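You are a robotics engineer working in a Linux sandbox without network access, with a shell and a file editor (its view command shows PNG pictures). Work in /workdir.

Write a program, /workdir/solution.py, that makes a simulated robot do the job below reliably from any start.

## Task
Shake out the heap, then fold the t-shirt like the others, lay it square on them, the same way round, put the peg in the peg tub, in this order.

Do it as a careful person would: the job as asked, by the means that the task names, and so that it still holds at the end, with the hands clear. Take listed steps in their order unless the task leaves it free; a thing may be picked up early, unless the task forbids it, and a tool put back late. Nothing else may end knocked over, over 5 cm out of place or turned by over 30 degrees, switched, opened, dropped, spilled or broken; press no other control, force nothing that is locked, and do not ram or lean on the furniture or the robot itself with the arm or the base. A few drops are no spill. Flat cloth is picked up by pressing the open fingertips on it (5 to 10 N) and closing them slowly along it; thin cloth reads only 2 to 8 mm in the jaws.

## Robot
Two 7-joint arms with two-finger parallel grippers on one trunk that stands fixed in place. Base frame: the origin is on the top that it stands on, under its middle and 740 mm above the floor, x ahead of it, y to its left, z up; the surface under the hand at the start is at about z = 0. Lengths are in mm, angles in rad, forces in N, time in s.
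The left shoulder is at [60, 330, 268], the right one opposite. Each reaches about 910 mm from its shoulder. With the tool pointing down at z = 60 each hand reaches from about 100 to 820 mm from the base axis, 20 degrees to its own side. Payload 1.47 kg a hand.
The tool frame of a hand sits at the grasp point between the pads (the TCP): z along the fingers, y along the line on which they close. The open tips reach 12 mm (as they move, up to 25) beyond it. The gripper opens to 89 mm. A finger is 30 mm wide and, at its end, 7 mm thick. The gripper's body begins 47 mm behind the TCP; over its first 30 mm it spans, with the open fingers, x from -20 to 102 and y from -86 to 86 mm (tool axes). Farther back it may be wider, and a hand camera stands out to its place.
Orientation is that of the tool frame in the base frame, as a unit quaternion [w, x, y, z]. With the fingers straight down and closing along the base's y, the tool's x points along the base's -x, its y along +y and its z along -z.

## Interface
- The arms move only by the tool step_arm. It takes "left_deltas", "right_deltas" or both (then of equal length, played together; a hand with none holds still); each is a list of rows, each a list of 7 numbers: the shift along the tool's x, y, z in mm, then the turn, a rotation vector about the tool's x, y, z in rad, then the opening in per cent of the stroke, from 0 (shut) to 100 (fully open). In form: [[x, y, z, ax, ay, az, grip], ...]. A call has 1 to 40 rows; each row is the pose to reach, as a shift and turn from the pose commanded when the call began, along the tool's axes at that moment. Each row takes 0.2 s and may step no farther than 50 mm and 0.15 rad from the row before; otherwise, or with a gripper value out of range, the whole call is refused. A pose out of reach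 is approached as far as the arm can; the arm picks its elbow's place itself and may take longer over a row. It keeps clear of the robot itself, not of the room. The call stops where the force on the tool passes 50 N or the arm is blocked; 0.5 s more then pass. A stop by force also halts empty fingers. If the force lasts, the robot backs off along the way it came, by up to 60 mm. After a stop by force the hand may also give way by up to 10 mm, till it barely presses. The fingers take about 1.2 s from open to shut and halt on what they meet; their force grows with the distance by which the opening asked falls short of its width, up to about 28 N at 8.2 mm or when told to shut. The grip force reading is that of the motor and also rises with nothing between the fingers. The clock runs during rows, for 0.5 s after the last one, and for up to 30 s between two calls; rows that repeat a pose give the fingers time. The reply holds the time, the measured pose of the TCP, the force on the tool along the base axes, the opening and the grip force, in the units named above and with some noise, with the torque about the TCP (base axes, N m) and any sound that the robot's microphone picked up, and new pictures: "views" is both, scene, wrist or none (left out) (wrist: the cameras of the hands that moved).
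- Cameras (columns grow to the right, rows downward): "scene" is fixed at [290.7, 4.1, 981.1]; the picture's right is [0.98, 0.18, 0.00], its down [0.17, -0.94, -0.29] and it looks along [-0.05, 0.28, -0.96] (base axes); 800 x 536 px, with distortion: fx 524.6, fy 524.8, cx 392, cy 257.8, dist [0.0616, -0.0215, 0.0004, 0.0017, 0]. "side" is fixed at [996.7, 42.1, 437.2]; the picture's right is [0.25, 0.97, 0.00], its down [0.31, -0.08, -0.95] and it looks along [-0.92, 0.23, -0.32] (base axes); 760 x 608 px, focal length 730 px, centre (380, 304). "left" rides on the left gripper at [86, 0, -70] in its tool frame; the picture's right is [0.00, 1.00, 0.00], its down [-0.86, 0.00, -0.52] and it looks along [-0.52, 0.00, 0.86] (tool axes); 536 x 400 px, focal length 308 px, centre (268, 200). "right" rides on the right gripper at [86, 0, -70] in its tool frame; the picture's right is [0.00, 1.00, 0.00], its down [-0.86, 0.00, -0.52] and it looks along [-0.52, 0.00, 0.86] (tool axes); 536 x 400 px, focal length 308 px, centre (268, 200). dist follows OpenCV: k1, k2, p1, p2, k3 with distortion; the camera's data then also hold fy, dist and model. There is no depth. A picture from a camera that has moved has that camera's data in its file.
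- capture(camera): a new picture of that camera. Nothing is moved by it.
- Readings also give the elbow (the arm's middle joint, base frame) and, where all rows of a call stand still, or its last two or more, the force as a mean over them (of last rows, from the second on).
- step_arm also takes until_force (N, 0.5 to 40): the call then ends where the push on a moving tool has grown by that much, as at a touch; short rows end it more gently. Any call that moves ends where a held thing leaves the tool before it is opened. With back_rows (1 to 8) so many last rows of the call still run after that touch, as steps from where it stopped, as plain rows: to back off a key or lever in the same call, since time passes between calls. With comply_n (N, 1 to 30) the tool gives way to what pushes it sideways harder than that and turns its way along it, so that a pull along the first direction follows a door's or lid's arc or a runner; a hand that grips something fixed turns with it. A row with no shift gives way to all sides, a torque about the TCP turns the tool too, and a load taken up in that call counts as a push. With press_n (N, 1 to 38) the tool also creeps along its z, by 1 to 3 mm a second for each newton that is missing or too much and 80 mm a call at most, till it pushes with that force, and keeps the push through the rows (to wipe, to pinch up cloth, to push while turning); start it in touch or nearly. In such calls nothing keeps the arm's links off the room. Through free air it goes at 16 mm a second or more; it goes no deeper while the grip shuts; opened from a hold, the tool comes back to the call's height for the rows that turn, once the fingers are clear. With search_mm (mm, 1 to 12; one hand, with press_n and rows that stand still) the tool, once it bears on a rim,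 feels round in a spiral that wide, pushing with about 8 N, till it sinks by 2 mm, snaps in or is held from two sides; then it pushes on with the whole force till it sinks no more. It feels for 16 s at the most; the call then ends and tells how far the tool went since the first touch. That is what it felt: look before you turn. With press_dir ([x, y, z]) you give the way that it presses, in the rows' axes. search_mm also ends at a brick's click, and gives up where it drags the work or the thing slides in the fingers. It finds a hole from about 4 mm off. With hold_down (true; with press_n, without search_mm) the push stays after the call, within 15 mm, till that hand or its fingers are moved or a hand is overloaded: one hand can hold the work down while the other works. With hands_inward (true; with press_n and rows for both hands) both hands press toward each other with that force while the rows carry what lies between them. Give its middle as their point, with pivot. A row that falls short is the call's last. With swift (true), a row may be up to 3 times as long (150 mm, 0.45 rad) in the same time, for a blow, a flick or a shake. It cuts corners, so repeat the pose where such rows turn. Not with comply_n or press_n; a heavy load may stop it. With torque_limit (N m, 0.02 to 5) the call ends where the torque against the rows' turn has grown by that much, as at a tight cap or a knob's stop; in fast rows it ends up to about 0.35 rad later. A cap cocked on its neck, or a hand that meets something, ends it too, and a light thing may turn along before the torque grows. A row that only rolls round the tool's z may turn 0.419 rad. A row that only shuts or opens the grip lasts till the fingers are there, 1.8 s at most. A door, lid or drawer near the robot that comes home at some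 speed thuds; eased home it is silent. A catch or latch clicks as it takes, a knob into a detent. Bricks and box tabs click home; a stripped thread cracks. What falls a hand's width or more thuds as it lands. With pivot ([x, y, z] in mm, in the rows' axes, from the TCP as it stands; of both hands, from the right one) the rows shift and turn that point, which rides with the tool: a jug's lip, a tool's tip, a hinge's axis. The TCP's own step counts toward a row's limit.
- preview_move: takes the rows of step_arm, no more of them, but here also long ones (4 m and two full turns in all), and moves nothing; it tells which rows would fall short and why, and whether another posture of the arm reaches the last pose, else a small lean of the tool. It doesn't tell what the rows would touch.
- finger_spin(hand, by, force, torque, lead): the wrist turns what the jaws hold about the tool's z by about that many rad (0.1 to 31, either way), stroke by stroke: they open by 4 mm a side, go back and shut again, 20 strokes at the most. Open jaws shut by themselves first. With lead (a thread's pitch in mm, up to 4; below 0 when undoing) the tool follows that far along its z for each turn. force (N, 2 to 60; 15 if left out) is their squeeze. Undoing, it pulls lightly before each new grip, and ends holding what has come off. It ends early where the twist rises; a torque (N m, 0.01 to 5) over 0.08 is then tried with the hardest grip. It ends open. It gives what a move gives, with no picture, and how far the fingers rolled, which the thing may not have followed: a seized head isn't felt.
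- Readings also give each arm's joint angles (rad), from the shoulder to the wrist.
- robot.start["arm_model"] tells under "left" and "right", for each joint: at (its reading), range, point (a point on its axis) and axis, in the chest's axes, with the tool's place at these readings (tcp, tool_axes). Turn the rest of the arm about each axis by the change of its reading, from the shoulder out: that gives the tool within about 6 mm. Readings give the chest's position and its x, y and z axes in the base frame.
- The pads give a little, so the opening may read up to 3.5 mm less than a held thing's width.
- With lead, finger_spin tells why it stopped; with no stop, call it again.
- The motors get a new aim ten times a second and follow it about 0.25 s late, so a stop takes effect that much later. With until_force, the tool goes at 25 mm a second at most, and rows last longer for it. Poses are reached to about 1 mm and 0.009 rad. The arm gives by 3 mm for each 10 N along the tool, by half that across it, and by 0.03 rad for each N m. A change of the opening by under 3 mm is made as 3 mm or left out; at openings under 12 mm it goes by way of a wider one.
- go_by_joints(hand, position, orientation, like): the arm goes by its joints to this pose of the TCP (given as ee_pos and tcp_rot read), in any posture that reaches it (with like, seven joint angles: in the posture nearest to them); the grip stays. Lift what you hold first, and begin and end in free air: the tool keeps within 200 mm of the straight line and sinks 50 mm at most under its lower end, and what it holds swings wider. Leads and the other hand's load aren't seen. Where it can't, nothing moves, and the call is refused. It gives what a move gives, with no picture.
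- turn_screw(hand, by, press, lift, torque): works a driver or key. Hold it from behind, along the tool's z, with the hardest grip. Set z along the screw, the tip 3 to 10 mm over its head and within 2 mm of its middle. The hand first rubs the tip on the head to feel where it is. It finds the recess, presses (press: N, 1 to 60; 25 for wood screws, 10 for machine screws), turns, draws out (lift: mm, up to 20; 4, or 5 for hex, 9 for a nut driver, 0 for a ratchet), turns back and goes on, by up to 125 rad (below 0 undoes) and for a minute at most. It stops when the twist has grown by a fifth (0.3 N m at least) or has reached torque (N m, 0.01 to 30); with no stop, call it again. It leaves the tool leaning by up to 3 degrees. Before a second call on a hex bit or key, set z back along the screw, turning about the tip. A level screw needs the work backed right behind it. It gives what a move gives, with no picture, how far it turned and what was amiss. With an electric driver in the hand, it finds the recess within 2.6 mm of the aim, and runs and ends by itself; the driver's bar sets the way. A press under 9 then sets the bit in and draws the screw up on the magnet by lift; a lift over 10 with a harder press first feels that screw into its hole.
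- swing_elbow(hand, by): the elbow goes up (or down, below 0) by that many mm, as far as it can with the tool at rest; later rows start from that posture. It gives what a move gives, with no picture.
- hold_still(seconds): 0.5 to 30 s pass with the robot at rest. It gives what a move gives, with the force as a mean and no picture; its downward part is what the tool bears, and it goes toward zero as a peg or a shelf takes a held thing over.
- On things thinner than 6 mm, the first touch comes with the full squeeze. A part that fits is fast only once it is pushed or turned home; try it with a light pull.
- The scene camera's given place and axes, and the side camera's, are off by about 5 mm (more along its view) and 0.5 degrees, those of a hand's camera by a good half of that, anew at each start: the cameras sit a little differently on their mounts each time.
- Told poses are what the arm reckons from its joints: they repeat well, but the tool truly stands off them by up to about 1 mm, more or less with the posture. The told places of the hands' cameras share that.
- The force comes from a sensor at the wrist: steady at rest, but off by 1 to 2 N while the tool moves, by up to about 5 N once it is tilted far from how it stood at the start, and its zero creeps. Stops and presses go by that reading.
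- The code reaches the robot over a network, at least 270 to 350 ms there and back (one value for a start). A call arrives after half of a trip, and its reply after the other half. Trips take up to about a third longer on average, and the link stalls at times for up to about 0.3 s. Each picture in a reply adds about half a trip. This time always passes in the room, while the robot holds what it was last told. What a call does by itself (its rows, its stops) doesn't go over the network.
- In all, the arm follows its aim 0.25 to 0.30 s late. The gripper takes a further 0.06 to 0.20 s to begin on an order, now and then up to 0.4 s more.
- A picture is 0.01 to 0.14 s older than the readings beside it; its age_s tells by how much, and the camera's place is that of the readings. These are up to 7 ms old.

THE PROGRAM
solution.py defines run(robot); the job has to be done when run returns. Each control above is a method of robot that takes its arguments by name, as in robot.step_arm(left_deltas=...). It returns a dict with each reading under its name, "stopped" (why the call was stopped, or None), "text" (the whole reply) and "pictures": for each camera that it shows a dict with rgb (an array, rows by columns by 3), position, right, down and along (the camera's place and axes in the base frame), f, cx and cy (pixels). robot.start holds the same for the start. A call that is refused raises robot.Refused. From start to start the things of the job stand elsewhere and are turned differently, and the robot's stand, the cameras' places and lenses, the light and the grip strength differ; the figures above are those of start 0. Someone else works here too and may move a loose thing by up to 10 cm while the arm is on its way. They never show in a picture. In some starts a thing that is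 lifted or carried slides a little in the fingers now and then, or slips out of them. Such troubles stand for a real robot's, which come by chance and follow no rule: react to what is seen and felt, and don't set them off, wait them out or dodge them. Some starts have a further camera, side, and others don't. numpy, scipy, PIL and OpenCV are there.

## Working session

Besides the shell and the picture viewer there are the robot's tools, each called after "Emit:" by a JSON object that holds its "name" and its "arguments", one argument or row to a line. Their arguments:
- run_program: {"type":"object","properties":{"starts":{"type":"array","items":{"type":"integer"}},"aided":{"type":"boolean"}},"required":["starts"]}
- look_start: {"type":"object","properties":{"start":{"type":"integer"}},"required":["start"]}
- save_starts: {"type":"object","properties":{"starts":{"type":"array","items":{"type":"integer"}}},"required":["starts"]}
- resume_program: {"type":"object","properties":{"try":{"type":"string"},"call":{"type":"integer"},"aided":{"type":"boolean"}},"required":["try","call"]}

Start 0 reads:
t: 0.0
left_ee_pos: [429.8, 463.8, 353.5]
left_tcp_rot: [-0.001, 0.0, 1.0, -0.001]
left_force: [0.0, 0.0, 0.0]
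left_ft_torque: [0.0, 0.0, 0.0]
left_width: 88.9
left_grasp_force: 0.1
left_joint angles: [-0.972, -0.335, 0.513, 1.97, 0.164, 1.47, 2.641]
left_elbow: [51.1, 271.9, 559.9]
right_ee_pos: [390.1, 35.4, 338.1]
right_tcp_rot: [0.001, 0.001, 1.0, -0.001]
right_force: [0.0, 0.0, 0.0]
right_ft_torque: [0.0, 0.0, 0.0]
right_width: 88.9
right_grasp_force: 0.1
right_joint angles: [0.555, 0.049, 0.291, 1.67, -0.017, 1.424, -2.292]
right_elbow: [107.1, -283.0, 558.1]
chest position: [-0.0, 0.1, 268.2]
chest axes: [[1.0, -0.0002, 0.0], [0.0002, 1.0, 0.0], [0.0, 0.0, 1.0]]
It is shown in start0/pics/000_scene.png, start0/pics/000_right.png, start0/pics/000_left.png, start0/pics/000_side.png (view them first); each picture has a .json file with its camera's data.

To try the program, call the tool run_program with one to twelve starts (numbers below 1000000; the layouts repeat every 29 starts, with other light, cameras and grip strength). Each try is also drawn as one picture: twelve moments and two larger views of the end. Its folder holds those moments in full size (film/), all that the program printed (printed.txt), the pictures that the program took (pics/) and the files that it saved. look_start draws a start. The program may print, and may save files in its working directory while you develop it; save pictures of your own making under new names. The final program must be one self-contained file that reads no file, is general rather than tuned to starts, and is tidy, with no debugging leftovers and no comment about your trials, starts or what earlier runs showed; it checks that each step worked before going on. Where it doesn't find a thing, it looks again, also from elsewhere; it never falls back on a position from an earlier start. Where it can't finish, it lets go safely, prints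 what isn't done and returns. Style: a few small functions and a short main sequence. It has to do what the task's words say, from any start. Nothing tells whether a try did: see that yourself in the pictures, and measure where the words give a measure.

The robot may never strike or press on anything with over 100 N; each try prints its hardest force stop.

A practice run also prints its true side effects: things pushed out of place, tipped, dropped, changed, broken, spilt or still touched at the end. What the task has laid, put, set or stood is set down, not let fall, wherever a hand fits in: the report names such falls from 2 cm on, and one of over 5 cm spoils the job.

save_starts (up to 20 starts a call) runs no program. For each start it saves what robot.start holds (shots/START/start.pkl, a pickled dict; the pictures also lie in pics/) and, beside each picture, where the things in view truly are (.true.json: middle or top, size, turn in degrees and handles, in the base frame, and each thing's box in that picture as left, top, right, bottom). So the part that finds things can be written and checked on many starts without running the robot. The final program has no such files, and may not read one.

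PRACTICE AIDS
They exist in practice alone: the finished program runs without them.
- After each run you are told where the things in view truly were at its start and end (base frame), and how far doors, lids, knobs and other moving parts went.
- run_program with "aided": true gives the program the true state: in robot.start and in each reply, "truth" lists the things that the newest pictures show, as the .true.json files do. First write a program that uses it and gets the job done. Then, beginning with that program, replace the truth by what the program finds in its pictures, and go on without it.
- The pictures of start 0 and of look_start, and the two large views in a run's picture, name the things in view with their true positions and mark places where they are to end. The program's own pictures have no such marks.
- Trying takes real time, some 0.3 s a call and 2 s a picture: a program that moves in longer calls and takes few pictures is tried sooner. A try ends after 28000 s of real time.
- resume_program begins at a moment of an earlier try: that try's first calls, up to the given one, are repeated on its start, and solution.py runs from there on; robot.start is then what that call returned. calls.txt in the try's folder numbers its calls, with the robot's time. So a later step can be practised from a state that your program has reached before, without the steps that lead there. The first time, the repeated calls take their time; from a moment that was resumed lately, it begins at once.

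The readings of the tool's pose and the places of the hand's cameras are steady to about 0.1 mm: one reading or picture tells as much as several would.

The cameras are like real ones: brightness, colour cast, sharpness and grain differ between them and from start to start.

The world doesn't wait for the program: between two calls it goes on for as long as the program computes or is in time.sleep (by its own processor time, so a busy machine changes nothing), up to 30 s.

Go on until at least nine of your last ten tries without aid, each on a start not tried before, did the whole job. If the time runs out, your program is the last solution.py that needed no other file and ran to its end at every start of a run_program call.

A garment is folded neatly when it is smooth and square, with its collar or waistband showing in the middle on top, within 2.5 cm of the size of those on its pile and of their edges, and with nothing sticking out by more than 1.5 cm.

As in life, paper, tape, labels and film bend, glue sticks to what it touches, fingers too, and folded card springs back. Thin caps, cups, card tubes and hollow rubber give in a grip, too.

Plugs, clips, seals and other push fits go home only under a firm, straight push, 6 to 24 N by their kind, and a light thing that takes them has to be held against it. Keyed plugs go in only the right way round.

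```bash
cd /workdir; ls -laR . | head -50; nproc; free -g; python3 -c "import cv2, scipy, numpy; print(cv2.__version__, scipy.__version__, numpy.__version__)"; python3 --version; pip list 2>/dev/null
```

```text
.:
total 16
drwxr-xr-x  4 agent agent 4096 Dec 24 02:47 .
drwxr-xr-x 22 root  root  4096 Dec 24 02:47 ..
drwxr-xr-x  2 agent agent 4096 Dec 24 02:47 pics
drwxr-xr-x  3 agent agent 4096 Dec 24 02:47 start0

./pics:
total 8
drwxr-xr-x 2 agent agent 4096 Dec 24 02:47 .
drwxr-xr-x 4 agent agent 4096 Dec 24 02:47 ..

./start0:
total 12
drwxr-xr-x 3 agent agent 4096 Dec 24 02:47 .
drwxr-xr-x 4 agent agent 4096 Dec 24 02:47 ..
drwxr-xr-x 2 agent agent 4096 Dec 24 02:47 pics

./start0/pics:
total 1600
drwxr-xr-x 2 agent agent   4096 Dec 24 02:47 .
drwxr-xr-x 3 agent agent   4096 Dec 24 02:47 ..
-rw-r--r-- 1 agent agent    193 Jan  1  1970 000_left.json
-rw-r--r-- 1 agent agent 287606 Jan  1  1970 000_left.png
-rw-r--r-- 1 agent agent    192 Jan  1  1970 000_right.json
-rw-r--r-- 1 agent agent 297473 Jan  1  1970 000_right.png
-rw-r--r-- 1 agent agent    268 Jan  1  1970 000_scene.json
-rw-r--r-- 1 agent agent 539074 Jan  1  1970 000_scene.png
-rw-r--r-- 1 agent agent    192 Jan  1  1970 000_side.json
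-rw-r--r-- 1 agent agent 479609 Jan  1  1970 000_side.png
2
               total        used        free      shared  buff/cache   available
Mem:               3           0           3           0           0           3
Swap:              0           0           0
4.12.0 1.16.1 2.3.5
Python 3.13.15
```

View /workdir/start0/pics/000_scene.png

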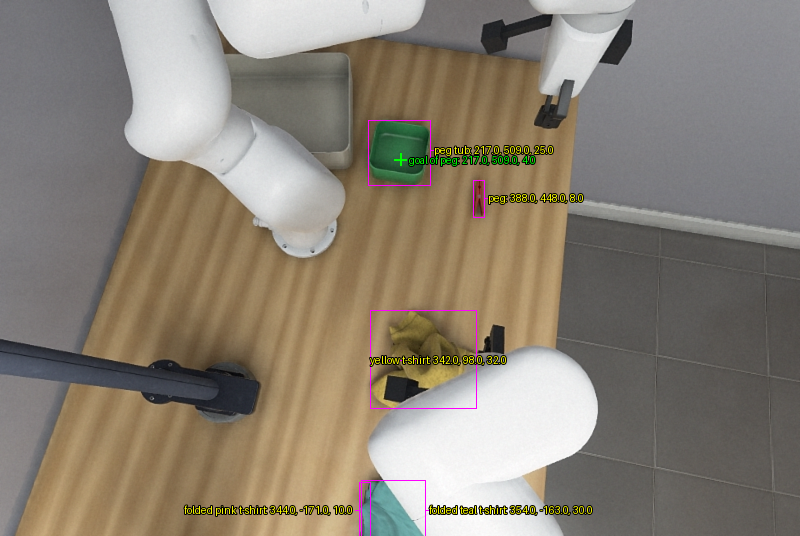

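View /workdir/start0/pics/000_right.png

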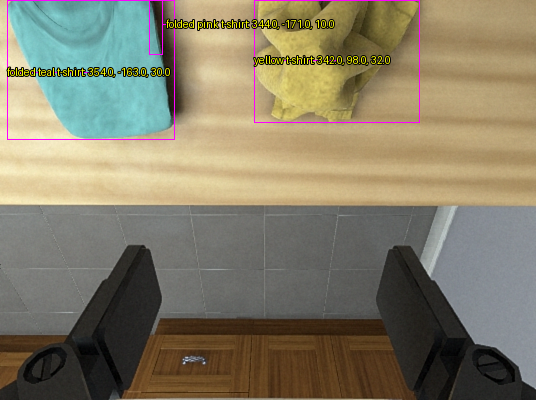

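View /workdir/start0/pics/000_left.png

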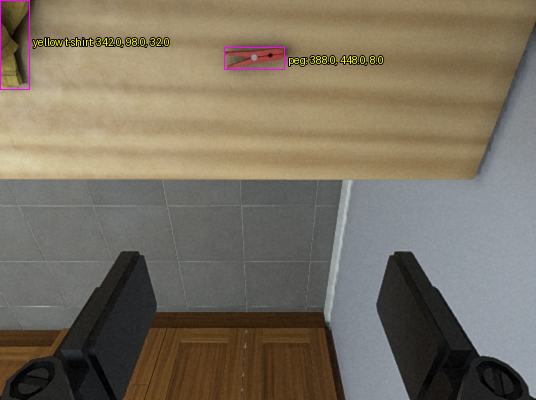

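View /workdir/start0/pics/000_side.png

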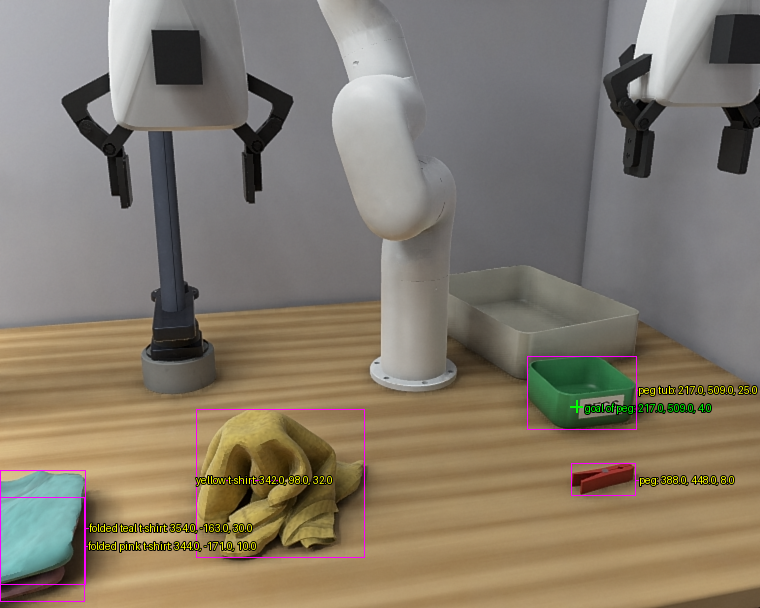

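Emit:
{"name": "save_starts", "arguments": {
  "starts": [0,1,2,3,4,5,6,7,8,9,10,11,12,13,14]
}}

```text
shots/0: start.pkl, pics/000_scene.true.json, pics/000_right.true.json, pics/000_left.true.json, pics/000_side.true.json
shots/1: start.pkl, pics/000_scene.true.json, pics/000_right.true.json, pics/000_left.true.json, pics/000_side.true.json
shots/2: start.pkl, pics/000_scene.true.json, pics/000_right.true.json, pics/000_left.true.json, pics/000_side.true.json
shots/3: start.pkl, pics/000_scene.true.json, pics/000_right.true.json, pics/000_left.true.json, pics/000_side.true.json
shots/4: start.pkl, pics/000_scene.true.json, pics/000_right.true.json, pics/000_left.true.json, pics/000_side.true.json
shots/5: start.pkl, pics/000_scene.true.json, pics/000_right.true.json, pics/000_left.true.json, pics/000_side.true.json
shots/6: start.pkl, pics/000_scene.true.json, pics/000_right.true.json, pics/000_left.true.json, pics/000_side.true.json
shots/7: start.pkl, pics/000_scene.true.json, pics/000_right.true.json, pics/000_left.true.json, pics/000_side.true.json
shots/8: start.pkl, pics/000_scene.true.json, pics/000_right.true.json, pics/000_left.true.json, pics/000_side.true.json
shots/9: start.pkl, pics/000_scene.true.json, pics/000_right.true.json, pics/000_left.true.json, pics/000_side.true.json
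shots/10: start.pkl, pics/000_scene.true.json, pics/000_right.true.json, pics/000_left.true.json, pics/000_side.true.json
shots/11: start.pkl, pics/000_scene.true.json, pics/000_right.true.json, pics/000_left.true.json, pics/000_side.true.json
shots/12: start.pkl, pics/000_scene.true.json, pics/000_right.true.json, pics/000_left.true.json, pics/000_side.true.json
shots/13: start.pkl, pics/000_scene.true.json, pics/000_right.true.json, pics/000_left.true.json, pics/000_side.true.json
shots/14: start.pkl, pics/000_scene.true.json, pics/000_right.true.json, pics/000_left.true.json, pics/000_side.true.json
```

```bash
cd /workdir; cat start0/pics/*.json; ls -R shots | head -40; which gcc cc g++ clang tcc; python3 -c "import numba" ; python3 -c "import mujoco"; python3 -c "import torch"; python3 -c "import sklearn"; python3 -c "import matplotlib"; ls $(python3 -c "import site;print(site.getsitepackages()[0])")
```

```text
{"position": [343.8, 464.4, 423.6], "right": [0.0003, 1.0, -0.0005], "down": [0.8561, -0.0001, 0.5168], "along": [0.5168, -0.0005, -0.8561], "f": 307.9, "cx": 268.0, "cy": 200.0, "age_s": 0.03}{"position": [303.5, 36.8, 408.4], "right": [0.001, 1.0, -0.0004], "down": [0.8547, -0.0006, 0.5191], "along": [0.5191, -0.0008, -0.8547], "f": 307.9, "cx": 268.0, "cy": 200.0, "age_s": 0.022}{"position": [290.7, 4.1, 981.1], "right": [0.984, 0.1782, 0.0], "down": [0.1706, -0.9421, -0.2887], "along": [-0.0514, 0.284, -0.9574], "f": 524.6, "cx": 392.0, "cy": 257.8, "fy": 524.8, "dist": [0.0616, -0.0215, 0.0004, 0.0017, 0], "model": "radial", "age_s": 0.097}{"position": [996.7, 42.1, 437.2], "right": [0.2452, 0.9695, 0.0], "down": [0.3087, -0.0781, -0.9479], "along": [-0.919, 0.2324, -0.3184], "f": 730.1, "cx": 380.0, "cy": 304.0, "age_s": 0.092}shots:
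0
1
10
11
12
13
14
2
3
4
5
6
7
8
9

shots/0:
pics
start.pkl

shots/0/pics:
000_left.json
000_left.png
000_left.true.json
000_right.json
000_right.png
000_right.true.json
000_scene.json
000_scene.png
000_scene.true.json
000_side.json
000_side.png
000_side.true.json

shots/1:
pics
start.pkl

shots/1/pics:
OpenGL
PIL
__pycache__
absl
absl_py-2.2.2.dist-info
etils
etils-1.12.0.dist-info
fsspec
fsspec-2024.12.0.dist-info
glfw
glfw-2.10.0.dist-info
importlib_resources
importlib_resources-6.4.4.dist-info
mujoco
mujoco-3.10.0.dist-info
mujoco.libs
numpy
numpy-2.3.5.dist-info
numpy.libs
pillow-12.3.0.dist-info
pillow.libs
pyopengl-3.1.10.dist-info
scipy
scipy-1.16.1.dist-info
scipy.libs
typing_extensions-4.15.0.dist-info
typing_extensions.py
zipp
zipp-3.21.0.dist-infowhich: no gcc in (/usr/local/sbin:/usr/local/bin:/usr/sbin:/usr/bin:/sbin:/bin)
which: no cc in (/usr/local/sbin:/usr/local/bin:/usr/sbin:/usr/bin:/sbin:/bin)
which: no g++ in (/usr/local/sbin:/usr/local/bin:/usr/sbin:/usr/bin:/sbin:/bin)
which: no clang in (/usr/local/sbin:/usr/local/bin:/usr/sbin:/usr/bin:/sbin:/bin)
which: no tcc in (/usr/local/sbin:/usr/local/bin:/usr/sbin:/usr/bin:/sbin:/bin)
Traceback (most recent call last):
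  File "<string>", line 1, in <module>
    import numba
ModuleNotFoundError: No module named 'numba'
Traceback (most recent call last):
  File "<string>", line 1, in <module>
    import torch
ModuleNotFoundError: No module named 'torch'
Traceback (most recent call last):
  File "<string>", line 1, in <module>
    import sklearn
ModuleNotFoundError: No module named 'sklearn'
Traceback (most recent call last):
  File "<string>", line 1, in <module>
    import matplotlib
ModuleNotFoundError: No module named 'matplotlib'
```

Emit:
{"name": "save_starts", "arguments": {
  "starts": [15,16,17,18,19,20,21,22,23,24,25,26,27,28]
}}

```text
shots/15: start.pkl, pics/000_scene.true.json, pics/000_right.true.json, pics/000_left.true.json, pics/000_side.true.json
shots/16: start.pkl, pics/000_scene.true.json, pics/000_right.true.json, pics/000_left.true.json, pics/000_side.true.json
shots/17: start.pkl, pics/000_scene.true.json, pics/000_right.true.json, pics/000_left.true.json, pics/000_side.true.json
shots/18: start.pkl, pics/000_scene.true.json, pics/000_right.true.json, pics/000_left.true.json, pics/000_side.true.json
shots/19: start.pkl, pics/000_scene.true.json, pics/000_right.true.json, pics/000_left.true.json, pics/000_side.true.json
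shots/20: start.pkl, pics/000_scene.true.json, pics/000_right.true.json, pics/000_left.true.json, pics/000_side.true.json
shots/21: start.pkl, pics/000_scene.true.json, pics/000_right.true.json, pics/000_left.true.json, pics/000_side.true.json
shots/22: start.pkl, pics/000_scene.true.json, pics/000_right.true.json, pics/000_left.true.json, pics/000_side.true.json
shots/23: start.pkl, pics/000_scene.true.json, pics/000_right.true.json, pics/000_left.true.json, pics/000_side.true.json
shots/24: start.pkl, pics/000_scene.true.json, pics/000_right.true.json, pics/000_left.true.json, pics/000_side.true.json
shots/25: start.pkl, pics/000_scene.true.json, pics/000_right.true.json, pics/000_left.true.json, pics/000_side.true.json
shots/26: start.pkl, pics/000_scene.true.json, pics/000_right.true.json, pics/000_left.true.json, pics/000_side.true.json
shots/27: start.pkl, pics/000_scene.true.json, pics/000_right.true.json, pics/000_left.true.json, pics/000_side.true.json
shots/28: start.pkl, pics/000_scene.true.json, pics/000_right.true.json, pics/000_left.true.json, pics/000_side.true.json
```

```bash
cd /workdir; cat shots/0/pics/000_scene.true.json; echo; cat shots/0/pics/000_right.true.json; echo; python3 - <<'E'
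import pickle
s=pickle.load(open('shots/0/start.pkl','rb'))
for k,v in s.items():
    if k=='pictures':
        for c,p in v.items(): print(c,{a:(b.shape if hasattr(b,'shape') else b) for a,b in p.items()})
    else: print(k,repr(v))
E
```

```text
{"time_s": 0.0, "things": [{"name": "yellow t-shirt", "centre": [342.0, 98.0, 32.0], "corners": [[420.0, 146.0, 2.0], [293.0, 202.0, 8.0], [243.0, 50.0, 5.0], [416.0, 39.0, 5.0]], "top_z": 109.0, "own_corners": [[287.0, 62.0, 2.0], [326.0, 77.0, 2.0], [421.0, 48.0, 4.0], [306.0, 190.0, 1.0]], "lies_open": 0.25, "neck": [422.0, 143.0, 9.0], "box": [370, 310, 476, 408]}, {"name": "peg", "centre": [388.0, 448.0, 8.0], "size": [19.0, 72.0, 16.0], "yaw": -173.0, "tilt": 0, "foot_top_z": [0.0, 16.0], "box": [473, 180, 484, 217]}, {"name": "peg tub", "top": [217.0, 509.0, 4.0], "size": [104.0, 104.0], "yaw": 90.0}, {"name": "folded teal t-shirt", "centre": [354.0, -163.0, 30.0], "size": [163.0, 178.0, 20.0], "yaw": 96.0, "tilt": 0, "foot_top_z": [20.0, 40.0], "box": [361, 480, 425, 537]}, {"name": "folded pink t-shirt", "centre": [344.0, -171.0, 10.0], "size": [163.0, 178.0, 20.0], "yaw": 94.0, "tilt": 0, "foot_top_z": [-2.0, 22.0], "box": [359, 482, 370, 537]}, {"name": "peg tub", "centre": [217.0, 509.0, 25.0], "size": [110.0, 110.0, 50.0], "yaw": 90.0, "tilt": 0, "foot_top_z": [0.0, 50.0], "box": [368, 120, 430, 185]}]}
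{"time_s": 0.0, "things": [{"name": "yellow t-shirt", "centre": [342.0, 98.0, 32.0], "corners": [[420.0, 146.0, 2.0], [293.0, 202.0, 8.0], [243.0, 50.0, 5.0], [416.0, 39.0, 5.0]], "top_z": 109.0, "own_corners": [[287.0, 62.0, 2.0], [326.0, 77.0, 2.0], [421.0, 48.0, 4.0], [306.0, 190.0, 1.0]], "lies_open": 0.25, "neck": [422.0, 143.0, 9.0], "box": [254, 0, 419, 122]}, {"name": "peg", "centre": [388.0, 448.0, 8.0], "size": [19.0, 72.0, 16.0], "yaw": -173.0, "tilt": 0, "foot_top_z": [0.0, 16.0]}, {"name": "peg tub", "top": [217.0, 509.0, 4.0], "size": [104.0, 104.0], "yaw": 90.0}, {"name": "folded teal t-shirt", "centre": [354.0, -163.0, 30.0], "size": [163.0, 178.0, 20.0], "yaw": 96.0, "tilt": 0, "foot_top_z": [20.0, 40.0], "box": [7, 0, 174, 139]}, {"name": "folded pink t-shirt", "centre": [344.0, -171.0, 10.0], "size": [163.0, 178.0, 20.0], "yaw": 94.0, "tilt": 0, "foot_top_z": [-2.0, 22.0], "box": [149, 0, 162, 54]}, {"name": "peg tub", "centre": [217.0, 509.0, 25.0], "size": [110.0, 110.0, 50.0], "yaw": 90.0, "tilt": 0, "foot_top_z": [0.0, 50.0]}]}
stopped None
text 't: 0.0\nleft_ee_pos: [429.8, 463.8, 353.5]\nleft_tcp_rot: [-0.001, 0.0, 1.0, -0.001]\nleft_force: [0.0, 0.0, 0.0]\nleft_ft_torque: [0.0, 0.0, 0.0]\nleft_width: 88.9\nleft_grasp_force: 0.1\nleft_joint angles: [-0.972, -0.335, 0.513, 1.97, 0.164, 1.47, 2.641]\nleft_elbow: [51.1, 271.9, 559.9]\nright_ee_pos: [390.1, 35.4, 338.1]\nright_tcp_rot: [0.001, 0.001, 1.0, -0.001]\nright_force: [0.0, 0.0, 0.0]\nright_ft_torque: [0.0, 0.0, 0.0]\nright_width: 88.9\nright_grasp_force: 0.1\nright_joint angles: [0.555, 0.049, 0.291, 1.67, -0.017, 1.424, -2.292]\nright_elbow: [107.1, -283.0, 558.1]\nchest position: [-0.0, 0.1, 268.2]\nchest axes: [[1.0, -0.0002, 0.0], [0.0002, 1.0, 0.0], [0.0, 0.0, 1.0]]'
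t 0.0
left_ee_pos [429.8, 463.8, 353.5]
left_tcp_rot [-0.001, 0.0, 1.0, -0.001]
left_force [0.0, 0.0, 0.0]
left_ft_torque [0.0, 0.0, 0.0]
left_width 88.9
left_grasp_force 0.1
left_joint angles [-0.972, -0.335, 0.513, 1.97, 0.164, 1.47, 2.641]
left_elbow [51.1, 271.9, 559.9]
right_ee_pos [390.1, 35.4, 338.1]
right_tcp_rot [0.001, 0.001, 1.0, -0.001]
right_force [0.0, 0.0, 0.0]
right_ft_torque [0.0, 0.0, 0.0]
right_width 88.9
right_grasp_force 0.1
right_joint angles [0.555, 0.049, 0.291, 1.67, -0.017, 1.424, -2.292]
right_elbow [107.1, -283.0, 558.1]
chest position [-0.0, 0.1, 268.2]
chest axes [[1.0, -0.0002, 0.0], [0.0002, 1.0, 0.0], [0.0, 0.0, 1.0]]
scene {'position': (3,), 'right': (3,), 'down': (3,), 'along': (3,), 'f': 524.6, 'cx': 392.0, 'cy': 257.8, 'fy': 524.8, 'dist': (5,), 'model': 'radial', 'age_s': 0.097, 'rgb': (536, 800, 3)}
right {'position': (3,), 'right': (3,), 'down': (3,), 'along': (3,), 'f': 307.9, 'cx': 268.0, 'cy': 200.0, 'age_s': 0.022, 'rgb': (400, 536, 3)}
left {'position': (3,), 'right': (3,), 'down': (3,), 'along': (3,), 'f': 307.9, 'cx': 268.0, 'cy': 200.0, 'age_s': 0.03, 'rgb': (400, 536, 3)}
side {'position': (3,), 'right': (3,), 'down': (3,), 'along': (3,), 'f': 730.1, 'cx': 380.0, 'cy': 304.0, 'age_s': 0.092, 'rgb': (608, 760, 3)}
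arm_model {'left': {'at': [-0.97145, -0.33493, 0.51225, 1.97013, 0.16354, 1.46939, 2.64121], 'range': [[-3.05433, 3.05433], [-2.02458, 2.05949], [-3.05433, 3.05433], [-0.05236, 3.15905], [-3.05433, 3.05433], [-1.65806, 3.10669], [-3.05433, 3.05433]], 'point': [[60.0, 330.0, 0.0], [60.0, 330.0, 0.0], [5.7, 250.5, 276.8], [51.3, 271.6, 291.8], [363.2, 427.8, 332.5], [363.2, 427.8, 332.5], [429.8, 464.1, 235.4]], 'axis': [[0.0, 0.0, -1.0], [-0.8257, 0.5641, 0.0], [0.1854, 0.2714, -0.9444], [-0.4586, 0.8739, 0.1611], [-0.8728, -0.477, 0.1032], [-0.4796, 0.8775, -0.0009], [0.0012, 0.0017, 1.0]], 'slides': [False, False, False, False, False, False, False], 'tcp': [429.6, 463.8, 85.6], 'tool_axes': [[-1.0, 0.0002, 0.0012], [0.0002, 1.0, -0.0017], [-0.0012, -0.0017, -1.0]]}, 'right': {'at': [0.55536, 0.04939, 0.29095, 1.66976, -0.01658, 1.42506, -2.29249], 'range': [[-3.05433, 3.05433], [-2.02458, 2.05949], [-3.05433, 3.05433], [-0.05236, 3.15905], [-3.05433, 3.05433], [-1.65806, 3.10669], [-3.05433, 3.05433]], 'point': [[60.0, -330.0, 0.0], [60.0, -330.0, 0.0], [72.3, -322.4, 292.7], [107.0, -283.1, 290.2], [339.4, -21.2, 317.0], [339.4, -21.2, 317.0], [389.8, 35.6, 219.9]], 'axis': [[0.0, 0.0, 1.0], [-0.5272, 0.8497, 0.0], [0.0419, 0.026, 0.9988], [-0.7486, 0.6629, 0.0142], [0.6544, 0.742, -0.1457], [-0.7502, 0.6612, -0.0023], [0.0014, -0.0018, -1.0]], 'slides': [False, False, False, False, False, False, False], 'tcp': [390.0, 35.4, 70.1], 'tool_axes': [[-1.0, 0.0007, -0.0014], [0.0007, 1.0, -0.0018], [0.0014, -0.0018, -1.0]]}}
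```

```bash
mkdir -p /workdir/dev /workdir/v; cd /workdir; cat > dev/ov.py <<'E'
import pickle, json, numpy as np, cv2, glob
for g in range(0,29,6):
    ims=[]
    for s in range(g,min(g+6,29)):
        st=pickle.load(open(f'shots/{s}/start.pkl','rb'))
        im=cv2.resize(st['pictures']['scene']['rgb'][:,:,::-1],(660,442),interpolation=cv2.INTER_AREA).copy()
        cv2.putText(im,str(s),(5,25),0,0.9,(0,0,255),2)
        ims.append(im)
    while len(ims)<6: ims.append(np.zeros_like(ims[0]))
    cv2.imwrite(f'v/ov{g}.jpg',np.vstack([np.hstack(ims[:3]),np.hstack(ims[3:])]))
for s in range(29):
    st=pickle.load(open(f'shots/{s}/start.pkl','rb'))
    th={}
    for f in glob.glob(f'shots/{s}/pics/*.true.json'):
        for t in json.load(open(f))['things']:
            if 'centre' in t: th[t['name']]=t
    p=st['pictures']['scene']
    print(s,list(st['pictures']),p['rgb'].shape,np.round(p['position']),np.round(p['along'],2),round(p['f']),st['left_ee_pos'],st['right_ee_pos'],st['chest position'], st['arm_model']['left']['point'][0],st['arm_model']['right']['point'][0])
    for n,t in th.items(): print('    ',n,t['centre'],t.get('size'),t.get('yaw'),t.get('top_z'),t.get('lies_open'))
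E
python3 dev/ov.py
```

```text
0 ['scene', 'right', 'left', 'side'] (536, 800, 3) [291.   4. 981.] [-0.05  0.28 -0.96] 525 [429.8, 463.8, 353.5] [390.1, 35.4, 338.1] [-0.0, 0.1, 268.2] [60.0, 330.0, 0.0] [60.0, -330.0, 0.0]
     yellow t-shirt [342.0, 98.0, 32.0] None None 109.0 0.25
     peg [388.0, 448.0, 8.0] [19.0, 72.0, 16.0] -173.0 None None
     folded teal t-shirt [354.0, -163.0, 30.0] [163.0, 178.0, 20.0] 96.0 None None
     folded pink t-shirt [344.0, -171.0, 10.0] [163.0, 178.0, 20.0] 94.0 None None
     peg tub [217.0, 509.0, 25.0] [110.0, 110.0, 50.0] 90.0 None None
1 ['scene', 'right', 'left', 'side'] (536, 800, 3) [ 540.  304. 1318.] [-0.23 -0.06 -0.97] 733 [338.5, 360.2, 340.5] [388.2, 51.4, 354.8] [-0.1, 0.0, 268.0] [60.0, 330.0, 0.0] [60.0, -330.0, 0.0]
     yellow t-shirt [342.0, 98.0, 32.0] None None 109.0 0.25
     peg [413.0, 447.0, 8.0] [19.0, 72.0, 16.0] -132.0 None None
     peg tub [250.0, 490.0, 25.0] [110.0, 110.0, 50.0] 91.0 None None
     folded teal t-shirt [366.0, -183.0, 30.0] [163.0, 178.0, 20.0] 72.0 None None
     folded pink t-shirt [357.0, -177.0, 10.0] [163.0, 178.0, 20.0] 69.0 None None
2 ['scene', 'right', 'left', 'side'] (536, 800, 3) [ 205.  158. 1007.] [ 0.07  0.05 -1.  ] 576 [363.2, 513.2, 352.7] [390.9, 23.9, 367.0] [0.1, 0.1, 267.9] [60.0, 330.0, 0.0] [60.0, -330.0, 0.0]
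     yellow t-shirt [342.0, 98.0, 32.0] None None 109.0 0.25
     peg [401.0, 465.0, 8.0] [19.0, 72.0, 16.0] 155.0 None None
     peg tub [269.0, 509.0, 25.0] [110.0, 110.0, 50.0] 86.0 None None
     folded teal t-shirt [407.0, -210.0, 30.0] [163.0, 178.0, 20.0] 61.0 None None
     folded pink t-shirt [399.0, -209.0, 10.0] [163.0, 178.0, 20.0] 58.0 None None
3 ['scene', 'right', 'left', 'side'] (536, 800, 3) [332. 296. 993.] [-0.11 -0.13 -0.99] 542 [362.0, 528.9, 366.9] [490.3, 14.4, 290.7] [0.2, 0.1, 268.0] [60.0, 330.0, 0.0] [60.0, -330.0, 0.0]
     yellow t-shirt [342.0, 98.0, 32.0] None None 109.0 0.25
     peg [402.0, 425.0, 8.0] [19.0, 72.0, 16.0] -108.0 None None
     folded teal t-shirt [343.0, -175.0, 30.0] [163.0, 178.0, 20.0] 98.0 None None
     peg tub [285.0, 460.0, 25.0] [110.0, 110.0, 50.0] 90.0 None None
     folded pink t-shirt [334.0, -185.0, 10.0] [163.0, 178.0, 20.0] 96.0 None None
4 ['scene', 'right', 'left', 'side'] (536, 800, 3) [187. -36. 958.] [ 0.06  0.34 -0.94] 518 [370.6, 523.0, 345.3] [389.9, 38.0, 315.3] [-0.0, -0.1, 268.0] [60.0, 330.0, 0.0] [60.0, -330.0, 0.0]
     yellow t-shirt [292.0, 148.0, 32.0] None None 109.0 0.25
     peg [384.0, 469.0, 8.0] [19.0, 72.0, 16.0] 72.0 None None
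     folded teal t-shirt [283.0, -124.0, 30.0] [163.0, 178.0, 20.0] 59.0 None None
     folded pink t-shirt [275.0, -123.0, 10.0] [163.0, 178.0, 20.0] 57.0 None None
     peg tub [189.0, 532.0, 25.0] [110.0, 110.0, 50.0] 90.0 None None
5 ['scene', 'right', 'left', 'side'] (536, 800, 3) [271.  36. 980.] [-0.13  0.17 -0.98] 733 [379.8, 414.0, 349.8] [318.3, 33.5, 370.5] [0.2, -0.1, 268.0] [60.0, 330.0, 0.0] [60.0, -330.0, 0.0]
     yellow t-shirt [278.0, 72.0, 32.0] None None 109.0 0.25
     peg [372.0, 420.0, 8.0] [19.0, 72.0, 16.0] 90.0 None None
     peg tub [218.0, 358.0, 25.0] [110.0, 110.0, 50.0] 102.0 None None
6 ['scene', 'right', 'left', 'side'] (536, 800, 3) [575. 187. 949.] [-0.36  0.03 -0.93] 720 [363.6, 528.3, 322.6] [462.0, 27.8, 277.2] [-0.2, -0.2, 268.0] [60.0, 330.0, 0.0] [60.0, -330.0, 0.0]
     yellow t-shirt [328.0, 122.0, 32.0] None None 109.0 0.25
     peg [480.0, 417.0, 8.0] [19.0, 72.0, 16.0] -108.0 None None
     peg tub [285.0, 461.0, 25.0] [110.0, 110.0, 50.0] 66.0 None None
     folded teal t-shirt [333.0, -168.0, 30.0] [163.0, 178.0, 20.0] 54.0 None None
     folded pink t-shirt [325.0, -170.0, 10.0] [163.0, 178.0, 20.0] 52.0 None None
7 ['scene', 'right', 'left', 'side'] (536, 800, 3) [497. 314. 939.] [-0.36 -0.15 -0.92] 643 [387.7, 480.8, 326.3] [389.9, 37.7, 288.1] [-0.0, -0.0, 268.0] [60.0, 330.0, 0.0] [60.0, -330.0, 0.0]
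     yellow t-shirt [278.0, 72.0, 32.0] None None 109.0 0.25
     peg [362.0, 393.0, 8.0] [19.0, 72.0, 16.0] 122.0 None None
     peg tub [225.0, 392.0, 25.0] [110.0, 110.0, 50.0] 109.0 None None
     folded teal t-shirt [313.0, -280.0, 30.0] [163.0, 178.0, 20.0] 56.0 None None
     folded pink t-shirt [305.0, -280.0, 10.0] [163.0, 178.0, 20.0] 54.0 None None
8 ['scene', 'right', 'left', 'side'] (536, 800, 3) [126.  38. 973.] [ 0.24  0.18 -0.96] 595 [395.0, 420.1, 322.8] [387.2, 55.9, 351.4] [-0.1, 0.1, 267.9] [60.0, 330.0, 0.0] [60.0, -330.0, 0.0]
     yellow t-shirt [392.0, 48.0, 32.0] None None 109.0 0.25
     peg [464.0, 412.0, 8.0] [19.0, 72.0, 16.0] 177.0 None None
     peg tub [303.0, 341.0, 25.0] [110.0, 110.0, 50.0] 76.0 None None
     folded teal t-shirt [416.0, -242.0, 30.0] [163.0, 178.0, 20.0] 76.0 None None
9 ['scene', 'right', 'left', 'side'] (536, 800, 3) [145. 117. 986.] [ 0.15  0.13 -0.98] 542 [319.3, 485.5, 371.9] [385.1, 70.6, 332.0] [0.1, -0.0, 268.0] [60.0, 330.0, 0.0] [60.0, -330.0, 0.0]
     yellow t-shirt [342.0, 98.0, 32.0] None None 109.0 0.25
     peg [414.0, 471.0, 8.0] [19.0, 72.0, 16.0] -10.0 None None
     peg tub [286.0, 451.0, 25.0] [110.0, 110.0, 50.0] 101.0 None None
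     folded teal t-shirt [406.0, -173.0, 30.0] [163.0, 178.0, 20.0] 59.0 None None
     folded pink t-shirt [399.0, -172.0, 10.0] [163.0, 178.0, 20.0] 57.0 None None
10 ['scene', 'right', 'left', 'side'] (536, 800, 3) [380. 144. 984.] [-0.23  0.05 -0.97] 733 [393.7, 506.0, 296.2] [386.0, 67.6, 351.1] [0.1, 0.1, 268.1] [60.0, 330.0, 0.0] [60.0, -330.0, 0.0]
     yellow t-shirt [278.0, 72.0, 32.0] None None 109.0 0.25
     peg [427.0, 417.0, 8.0] [19.0, 72.0, 16.0] -151.0 None None
     peg tub [211.0, 363.0, 25.0] [110.0, 110.0, 50.0] 101.0 None None
11 ['scene', 'right', 'left', 'side'] (536, 800, 3) [224. -77. 981.] [-0.24  0.09 -0.97] 618 [364.4, 143.2, 309.7] [359.7, -154.3, 354.5] [0.1, 0.0, 268.0] [60.0, 330.0, 0.0] [60.0, -330.0, 0.0]
     yellow t-shirt [108.0, 152.0, 32.0] None None 109.0 0.25
     peg [25.0, -212.0, 8.0] [19.0, 72.0, 16.0] 134.0 None None
     peg tub [180.0, -141.0, 25.0] [110.0, 110.0, 50.0] -61.0 None None
     washing basket [449.0, -409.0, 38.0] [300.0, 224.0, 75.0] -174.0 None None
12 ['scene', 'right', 'left', 'side'] (536, 800, 3) [536. 293. 986.] [-0.22 -0.19 -0.96] 571 [435.3, 480.3, 289.9] [463.5, -3.3, 369.9] [-0.1, -0.0, 268.0] [60.0, 330.0, 0.0] [60.0, -330.0, 0.0]
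     yellow t-shirt [428.0, 22.0, 32.0] None None 109.0 0.25
     peg [557.0, 339.0, 8.0] [19.0, 72.0, 16.0] -150.0 None None
     peg tub [431.0, 300.0, 25.0] [110.0, 110.0, 50.0] 75.0 None None
     washing basket [197.0, 538.0, 38.0] [300.0, 224.0, 75.0] -11.0 None None
13 ['scene', 'right', 'left', 'side'] (536, 800, 3) [215. 248. 950.] [ 0.1  -0.11 -0.99] 733 [327.6, 454.7, 365.7] [462.8, 1.6, 343.3] [-0.1, 0.1, 268.0] [60.0, 330.0, 0.0] [60.0, -330.0, 0.0]
     yellow t-shirt [378.0, 72.0, 32.0] None None 109.0 0.25
     peg [437.0, 373.0, 8.0] [19.0, 72.0, 16.0] 50.0 None None
     peg tub [307.0, 354.0, 25.0] [110.0, 110.0, 50.0] 96.0 None None
     folded teal t-shirt [429.0, -232.0, 30.0] [163.0, 178.0, 20.0] 120.0 None None
     folded pink t-shirt [425.0, -241.0, 10.0] [163.0, 178.0, 20.0] 118.0 None None
14 ['scene', 'right', 'left', 'side'] (536, 800, 3) [ 350.  191. 1009.] [-0.14  0.01 -0.99] 695 [396.7, 503.1, 296.5] [387.6, 57.1, 290.7] [-0.2, 0.2, 267.9] [60.0, 330.0, 0.0] [60.0, -330.0, 0.0]
     yellow t-shirt [342.0, 98.0, 32.0] None None 109.0 0.25
     peg [412.0, 419.0, 8.0] [19.0, 72.0, 16.0] -132.0 None None
     peg tub [260.0, 503.0, 25.0] [110.0, 110.0, 50.0] 74.0 None None
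     folded teal t-shirt [325.0, -233.0, 30.0] [163.0, 178.0, 20.0] 62.0 None None
     folded pink t-shirt [317.0, -232.0, 10.0] [163.0, 178.0, 20.0] 59.0 None None
15 ['scene', 'right', 'left', 'side'] (536, 800, 3) [ 470.  390. 1000.] [-0.18 -0.11 -0.98] 565 [358.2, 395.9, 327.1] [462.5, 18.1, 342.7] [0.0, 0.0, 268.0] [60.0, 330.0, 0.0] [60.0, -330.0, 0.0]
     yellow t-shirt [378.0, 172.0, 32.0] None None 109.0 0.25
     peg [521.0, 507.0, 8.0] [19.0, 72.0, 16.0] 63.0 None None
     peg tub [395.0, 536.0, 25.0] [110.0, 110.0, 50.0] 175.0 None None
     folded teal t-shirt [388.0, -134.0, 30.0] [163.0, 178.0, 20.0] 66.0 None None
     folded pink t-shirt [380.0, -131.0, 10.0] [163.0, 178.0, 20.0] 63.0 None None
     washing basket [132.0, 583.0, 38.0] [300.0, 224.0, 75.0] 21.0 None None
16 ['scene', 'right', 'left', 'side'] (536, 800, 3) [214. -68. 986.] [-0.18  0.07 -0.98] 609 [383.4, 80.1, 363.8] [321.0, -224.6, 369.1] [-0.3, 0.1, 268.0] [60.0, 330.0, 0.0] [60.0, -330.0, 0.0]
     yellow t-shirt [158.0, 152.0, 32.0] None None 109.0 0.25
     peg [53.0, -221.0, 8.0] [19.0, 72.0, 16.0] -154.0 None None
     peg tub [222.0, -170.0, 25.0] [110.0, 110.0, 50.0] -50.0 None None
     washing basket [491.0, -327.0, 38.0] [300.0, 224.0, 75.0] -177.0 None None
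17 ['scene', 'right', 'left', 'side'] (536, 800, 3) [ 150.  194. 1020.] [ 0.13 -0.04 -0.99] 733 [395.1, 536.6, 303.7] [461.9, 28.9, 313.3] [-0.1, -0.1, 268.1] [60.0, 330.0, 0.0] [60.0, -330.0, 0.0]
     yellow t-shirt [278.0, 72.0, 32.0] None None 109.0 0.25
     peg [407.0, 406.0, 8.0] [19.0, 72.0, 16.0] 19.0 None None
     peg tub [290.0, 446.0, 25.0] [110.0, 110.0, 50.0] -171.0 None None
     folded teal t-shirt [316.0, -228.0, 30.0] [163.0, 178.0, 20.0] 115.0 None None
     folded pink t-shirt [310.0, -240.0, 10.0] [163.0, 178.0, 20.0] 112.0 None None
18 ['scene', 'right', 'left', 'side'] (536, 800, 3) [228. 284. 986.] [ 0.08 -0.12 -0.99] 733 [329.7, 513.0, 366.4] [388.7, 48.4, 359.4] [-0.2, 0.0, 268.0] [60.0, 330.0, 0.0] [60.0, -330.0, 0.0]
     yellow t-shirt [392.0, 48.0, 32.0] None None 109.0 0.25
     peg [432.0, 394.0, 8.0] [19.0, 72.0, 16.0] 59.0 None None
     peg tub [295.0, 359.0, 25.0] [110.0, 110.0, 50.0] 76.0 None None
     washing basket [56.0, 564.0, 38.0] [300.0, 224.0, 75.0] 3.0 None None
19 ['scene', 'right', 'left', 'side'] (536, 800, 3) [ 76. 157. 999.] [ 0.26 -0.08 -0.96] 733 [400.5, 495.5, 329.8] [388.6, 47.7, 286.4] [-0.0, -0.0, 268.0] [60.0, 330.0, 0.0] [60.0, -330.0, 0.0]
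     yellow t-shirt [342.0, -2.0, 32.0] None None 109.0 0.25
     peg [429.0, 351.0, 8.0] [19.0, 72.0, 16.0] -38.0 None None
     peg tub [240.0, 353.0, 25.0] [110.0, 110.0, 50.0] 94.0 None None
     folded teal t-shirt [409.0, -289.0, 30.0] [163.0, 178.0, 20.0] 108.0 None None
     folded pink t-shirt [402.0, -301.0, 10.0] [163.0, 178.0, 20.0] 105.0 None None
20 ['scene', 'right', 'left', 'side'] (536, 800, 3) [191.  68. 948.] [ 0.15  0.13 -0.98] 546 [317.4, 424.1, 372.5] [388.5, 48.2, 337.6] [-0.0, 0.0, 267.9] [60.0, 330.0, 0.0] [60.0, -330.0, 0.0]
     yellow t-shirt [378.0, 72.0, 32.0] None None 109.0 0.25
     peg [447.0, 396.0, 8.0] [19.0, 72.0, 16.0] -128.0 None None
     peg tub [328.0, 408.0, 25.0] [110.0, 110.0, 50.0] 96.0 None None
     folded teal t-shirt [395.0, -274.0, 30.0] [163.0, 178.0, 20.0] 103.0 None None
     washing basket [74.0, 544.0, 38.0] [300.0, 224.0, 75.0] -18.0 None None
21 ['scene', 'right', 'left', 'side'] (536, 800, 3) [256.  18. 961.] [-0.07  0.21 -0.97] 670 [333.4, 429.8, 371.7] [387.3, 57.3, 304.7] [-0.1, -0.0, 267.9] [60.0, 330.0, 0.0] [60.0, -330.0, 0.0]
     yellow t-shirt [278.0, 72.0, 32.0] None None 109.0 0.25
     peg [362.0, 404.0, 8.0] [19.0, 72.0, 16.0] -114.0 None None
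     peg tub [227.0, 394.0, 25.0] [110.0, 110.0, 50.0] 107.0 None None
     folded teal t-shirt [335.0, -255.0, 30.0] [163.0, 178.0, 20.0] 76.0 None None
     folded pink t-shirt [327.0, -248.0, 10.0] [163.0, 178.0, 20.0] 73.0 None None
22 ['scene', 'right', 'left', 'side'] (536, 800, 3) [ 55.   7. 940.] [ 0.25  0.27 -0.93] 575 [367.2, 481.4, 360.5] [390.4, 31.4, 330.8] [-0.0, -0.0, 268.0] [60.0, 330.0, 0.0] [60.0, -330.0, 0.0]
     yellow t-shirt [342.0, 98.0, 32.0] None None 109.0 0.25
     peg [404.0, 454.0, 8.0] [19.0, 72.0, 16.0] 87.0 None None
     peg tub [272.0, 473.0, 25.0] [110.0, 110.0, 50.0] 104.0 None None
     folded teal t-shirt [369.0, -176.0, 30.0] [163.0, 178.0, 20.0] 76.0 None None
     folded pink t-shirt [361.0, -169.0, 10.0] [163.0, 178.0, 20.0] 73.0 None None
23 ['scene', 'right', 'left', 'side'] (536, 800, 3) [420.  11. 953.] [-0.13  0.31 -0.94] 733 [416.0, 487.3, 283.6] [462.3, 14.8, 367.2] [-0.1, -0.0, 268.1] [60.0, 330.0, 0.0] [60.0, -330.0, 0.0]
     yellow t-shirt [392.0, 148.0, 32.0] None None 109.0 0.25
     peg [481.0, 534.0, 8.0] [19.0, 72.0, 16.0] 50.0 None None
     peg tub [325.0, 501.0, 25.0] [110.0, 110.0, 50.0] 88.0 None None
     folded teal t-shirt [417.0, -110.0, 30.0] [163.0, 178.0, 20.0] 94.0 None None
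     folded pink t-shirt [407.0, -116.0, 10.0] [163.0, 178.0, 20.0] 91.0 None None
24 ['scene', 'right', 'left', 'side'] (536, 800, 3) [394. 372. 983.] [-0.23 -0.22 -0.95] 557 [373.2, 520.6, 314.8] [385.2, 71.5, 351.9] [0.1, -0.1, 267.9] [60.0, 330.0, 0.0] [60.0, -330.0, 0.0]
     yellow t-shirt [278.0, 72.0, 32.0] None None 109.0 0.25
     peg [403.0, 395.0, 8.0] [19.0, 72.0, 16.0] -109.0 None None
     peg tub [248.0, 384.0, 25.0] [110.0, 110.0, 50.0] 73.0 None None
     folded teal t-shirt [323.0, -229.0, 30.0] [163.0, 178.0, 20.0] 81.0 None None
25 ['scene', 'right', 'left', 'side'] (536, 800, 3) [142.  22. 968.] [ 0.09  0.18 -0.98] 515 [369.7, 495.9, 317.5] [388.7, 47.2, 324.4] [0.0, 0.2, 268.0] [60.0, 330.0, 0.0] [60.0, -330.0, 0.0]
     yellow t-shirt [278.0, 72.0, 32.0] None None 109.0 0.25
     peg [385.0, 389.0, 8.0] [19.0, 72.0, 16.0] 146.0 None None
     peg tub [246.0, 387.0, 25.0] [110.0, 110.0, 50.0] 57.0 None None
     folded teal t-shirt [348.0, -254.0, 30.0] [163.0, 178.0, 20.0] 67.0 None None
     folded pink t-shirt [340.0, -250.0, 10.0] [163.0, 178.0, 20.0] 64.0 None None
26 ['scene', 'right', 'left', 'side'] (536, 800, 3) [172. -55. 940.] [ 0.14  0.31 -0.94] 532 [390.3, 419.3, 283.8] [386.6, 62.8, 337.1] [-0.1, 0.0, 268.1] [60.0, 330.0, 0.0] [60.0, -330.0, 0.0]
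     yellow t-shirt [378.0, 72.0, 32.0] None None 109.0 0.25
     peg [461.0, 428.0, 8.0] [19.0, 72.0, 16.0] 62.0 None None
     peg tub [271.0, 456.0, 25.0] [110.0, 110.0, 50.0] 94.0 None None
     folded teal t-shirt [439.0, -221.0, 30.0] [163.0, 178.0, 20.0] 81.0 None None
     folded pink t-shirt [431.0, -216.0, 10.0] [163.0, 178.0, 20.0] 79.0 None None
27 ['scene', 'right', 'left', 'side'] (536, 800, 3) [   5.  -32. 1263.] [ 0.25  0.22 -0.94] 733 [402.8, 498.2, 318.7] [453.7, 90.9, 282.8] [0.2, 0.1, 267.9] [60.0, 330.0, 0.0] [60.0, -330.0, 0.0]
     yellow t-shirt [378.0, 72.0, 32.0] None None 109.0 0.25
     peg [464.0, 369.0, 8.0] [19.0, 72.0, 16.0] 29.0 None None
     peg tub [327.0, 424.0, 25.0] [110.0, 110.0, 50.0] 115.0 None None
28 ['scene', 'right', 'left', 'side'] (536, 800, 3) [268. -33. 943.] [-0.    0.33 -0.94] 571 [417.9, 485.6, 307.4] [462.6, 25.0, 318.6] [0.2, -0.1, 268.1] [60.0, 330.0, 0.0] [60.0, -330.0, 0.0]
     yellow t-shirt [328.0, 122.0, 32.0] None None 109.0 0.25
     peg [426.0, 432.0, 8.0] [19.0, 72.0, 16.0] 92.0 None None
     peg tub [258.0, 468.0, 25.0] [110.0, 110.0, 50.0] 74.0 None None
     folded teal t-shirt [418.0, -164.0, 30.0] [163.0, 178.0, 20.0] 102.0 None None
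     folded pink t-shirt [409.0, -175.0, 10.0] [163.0, 178.0, 20.0] 99.0 None None
```

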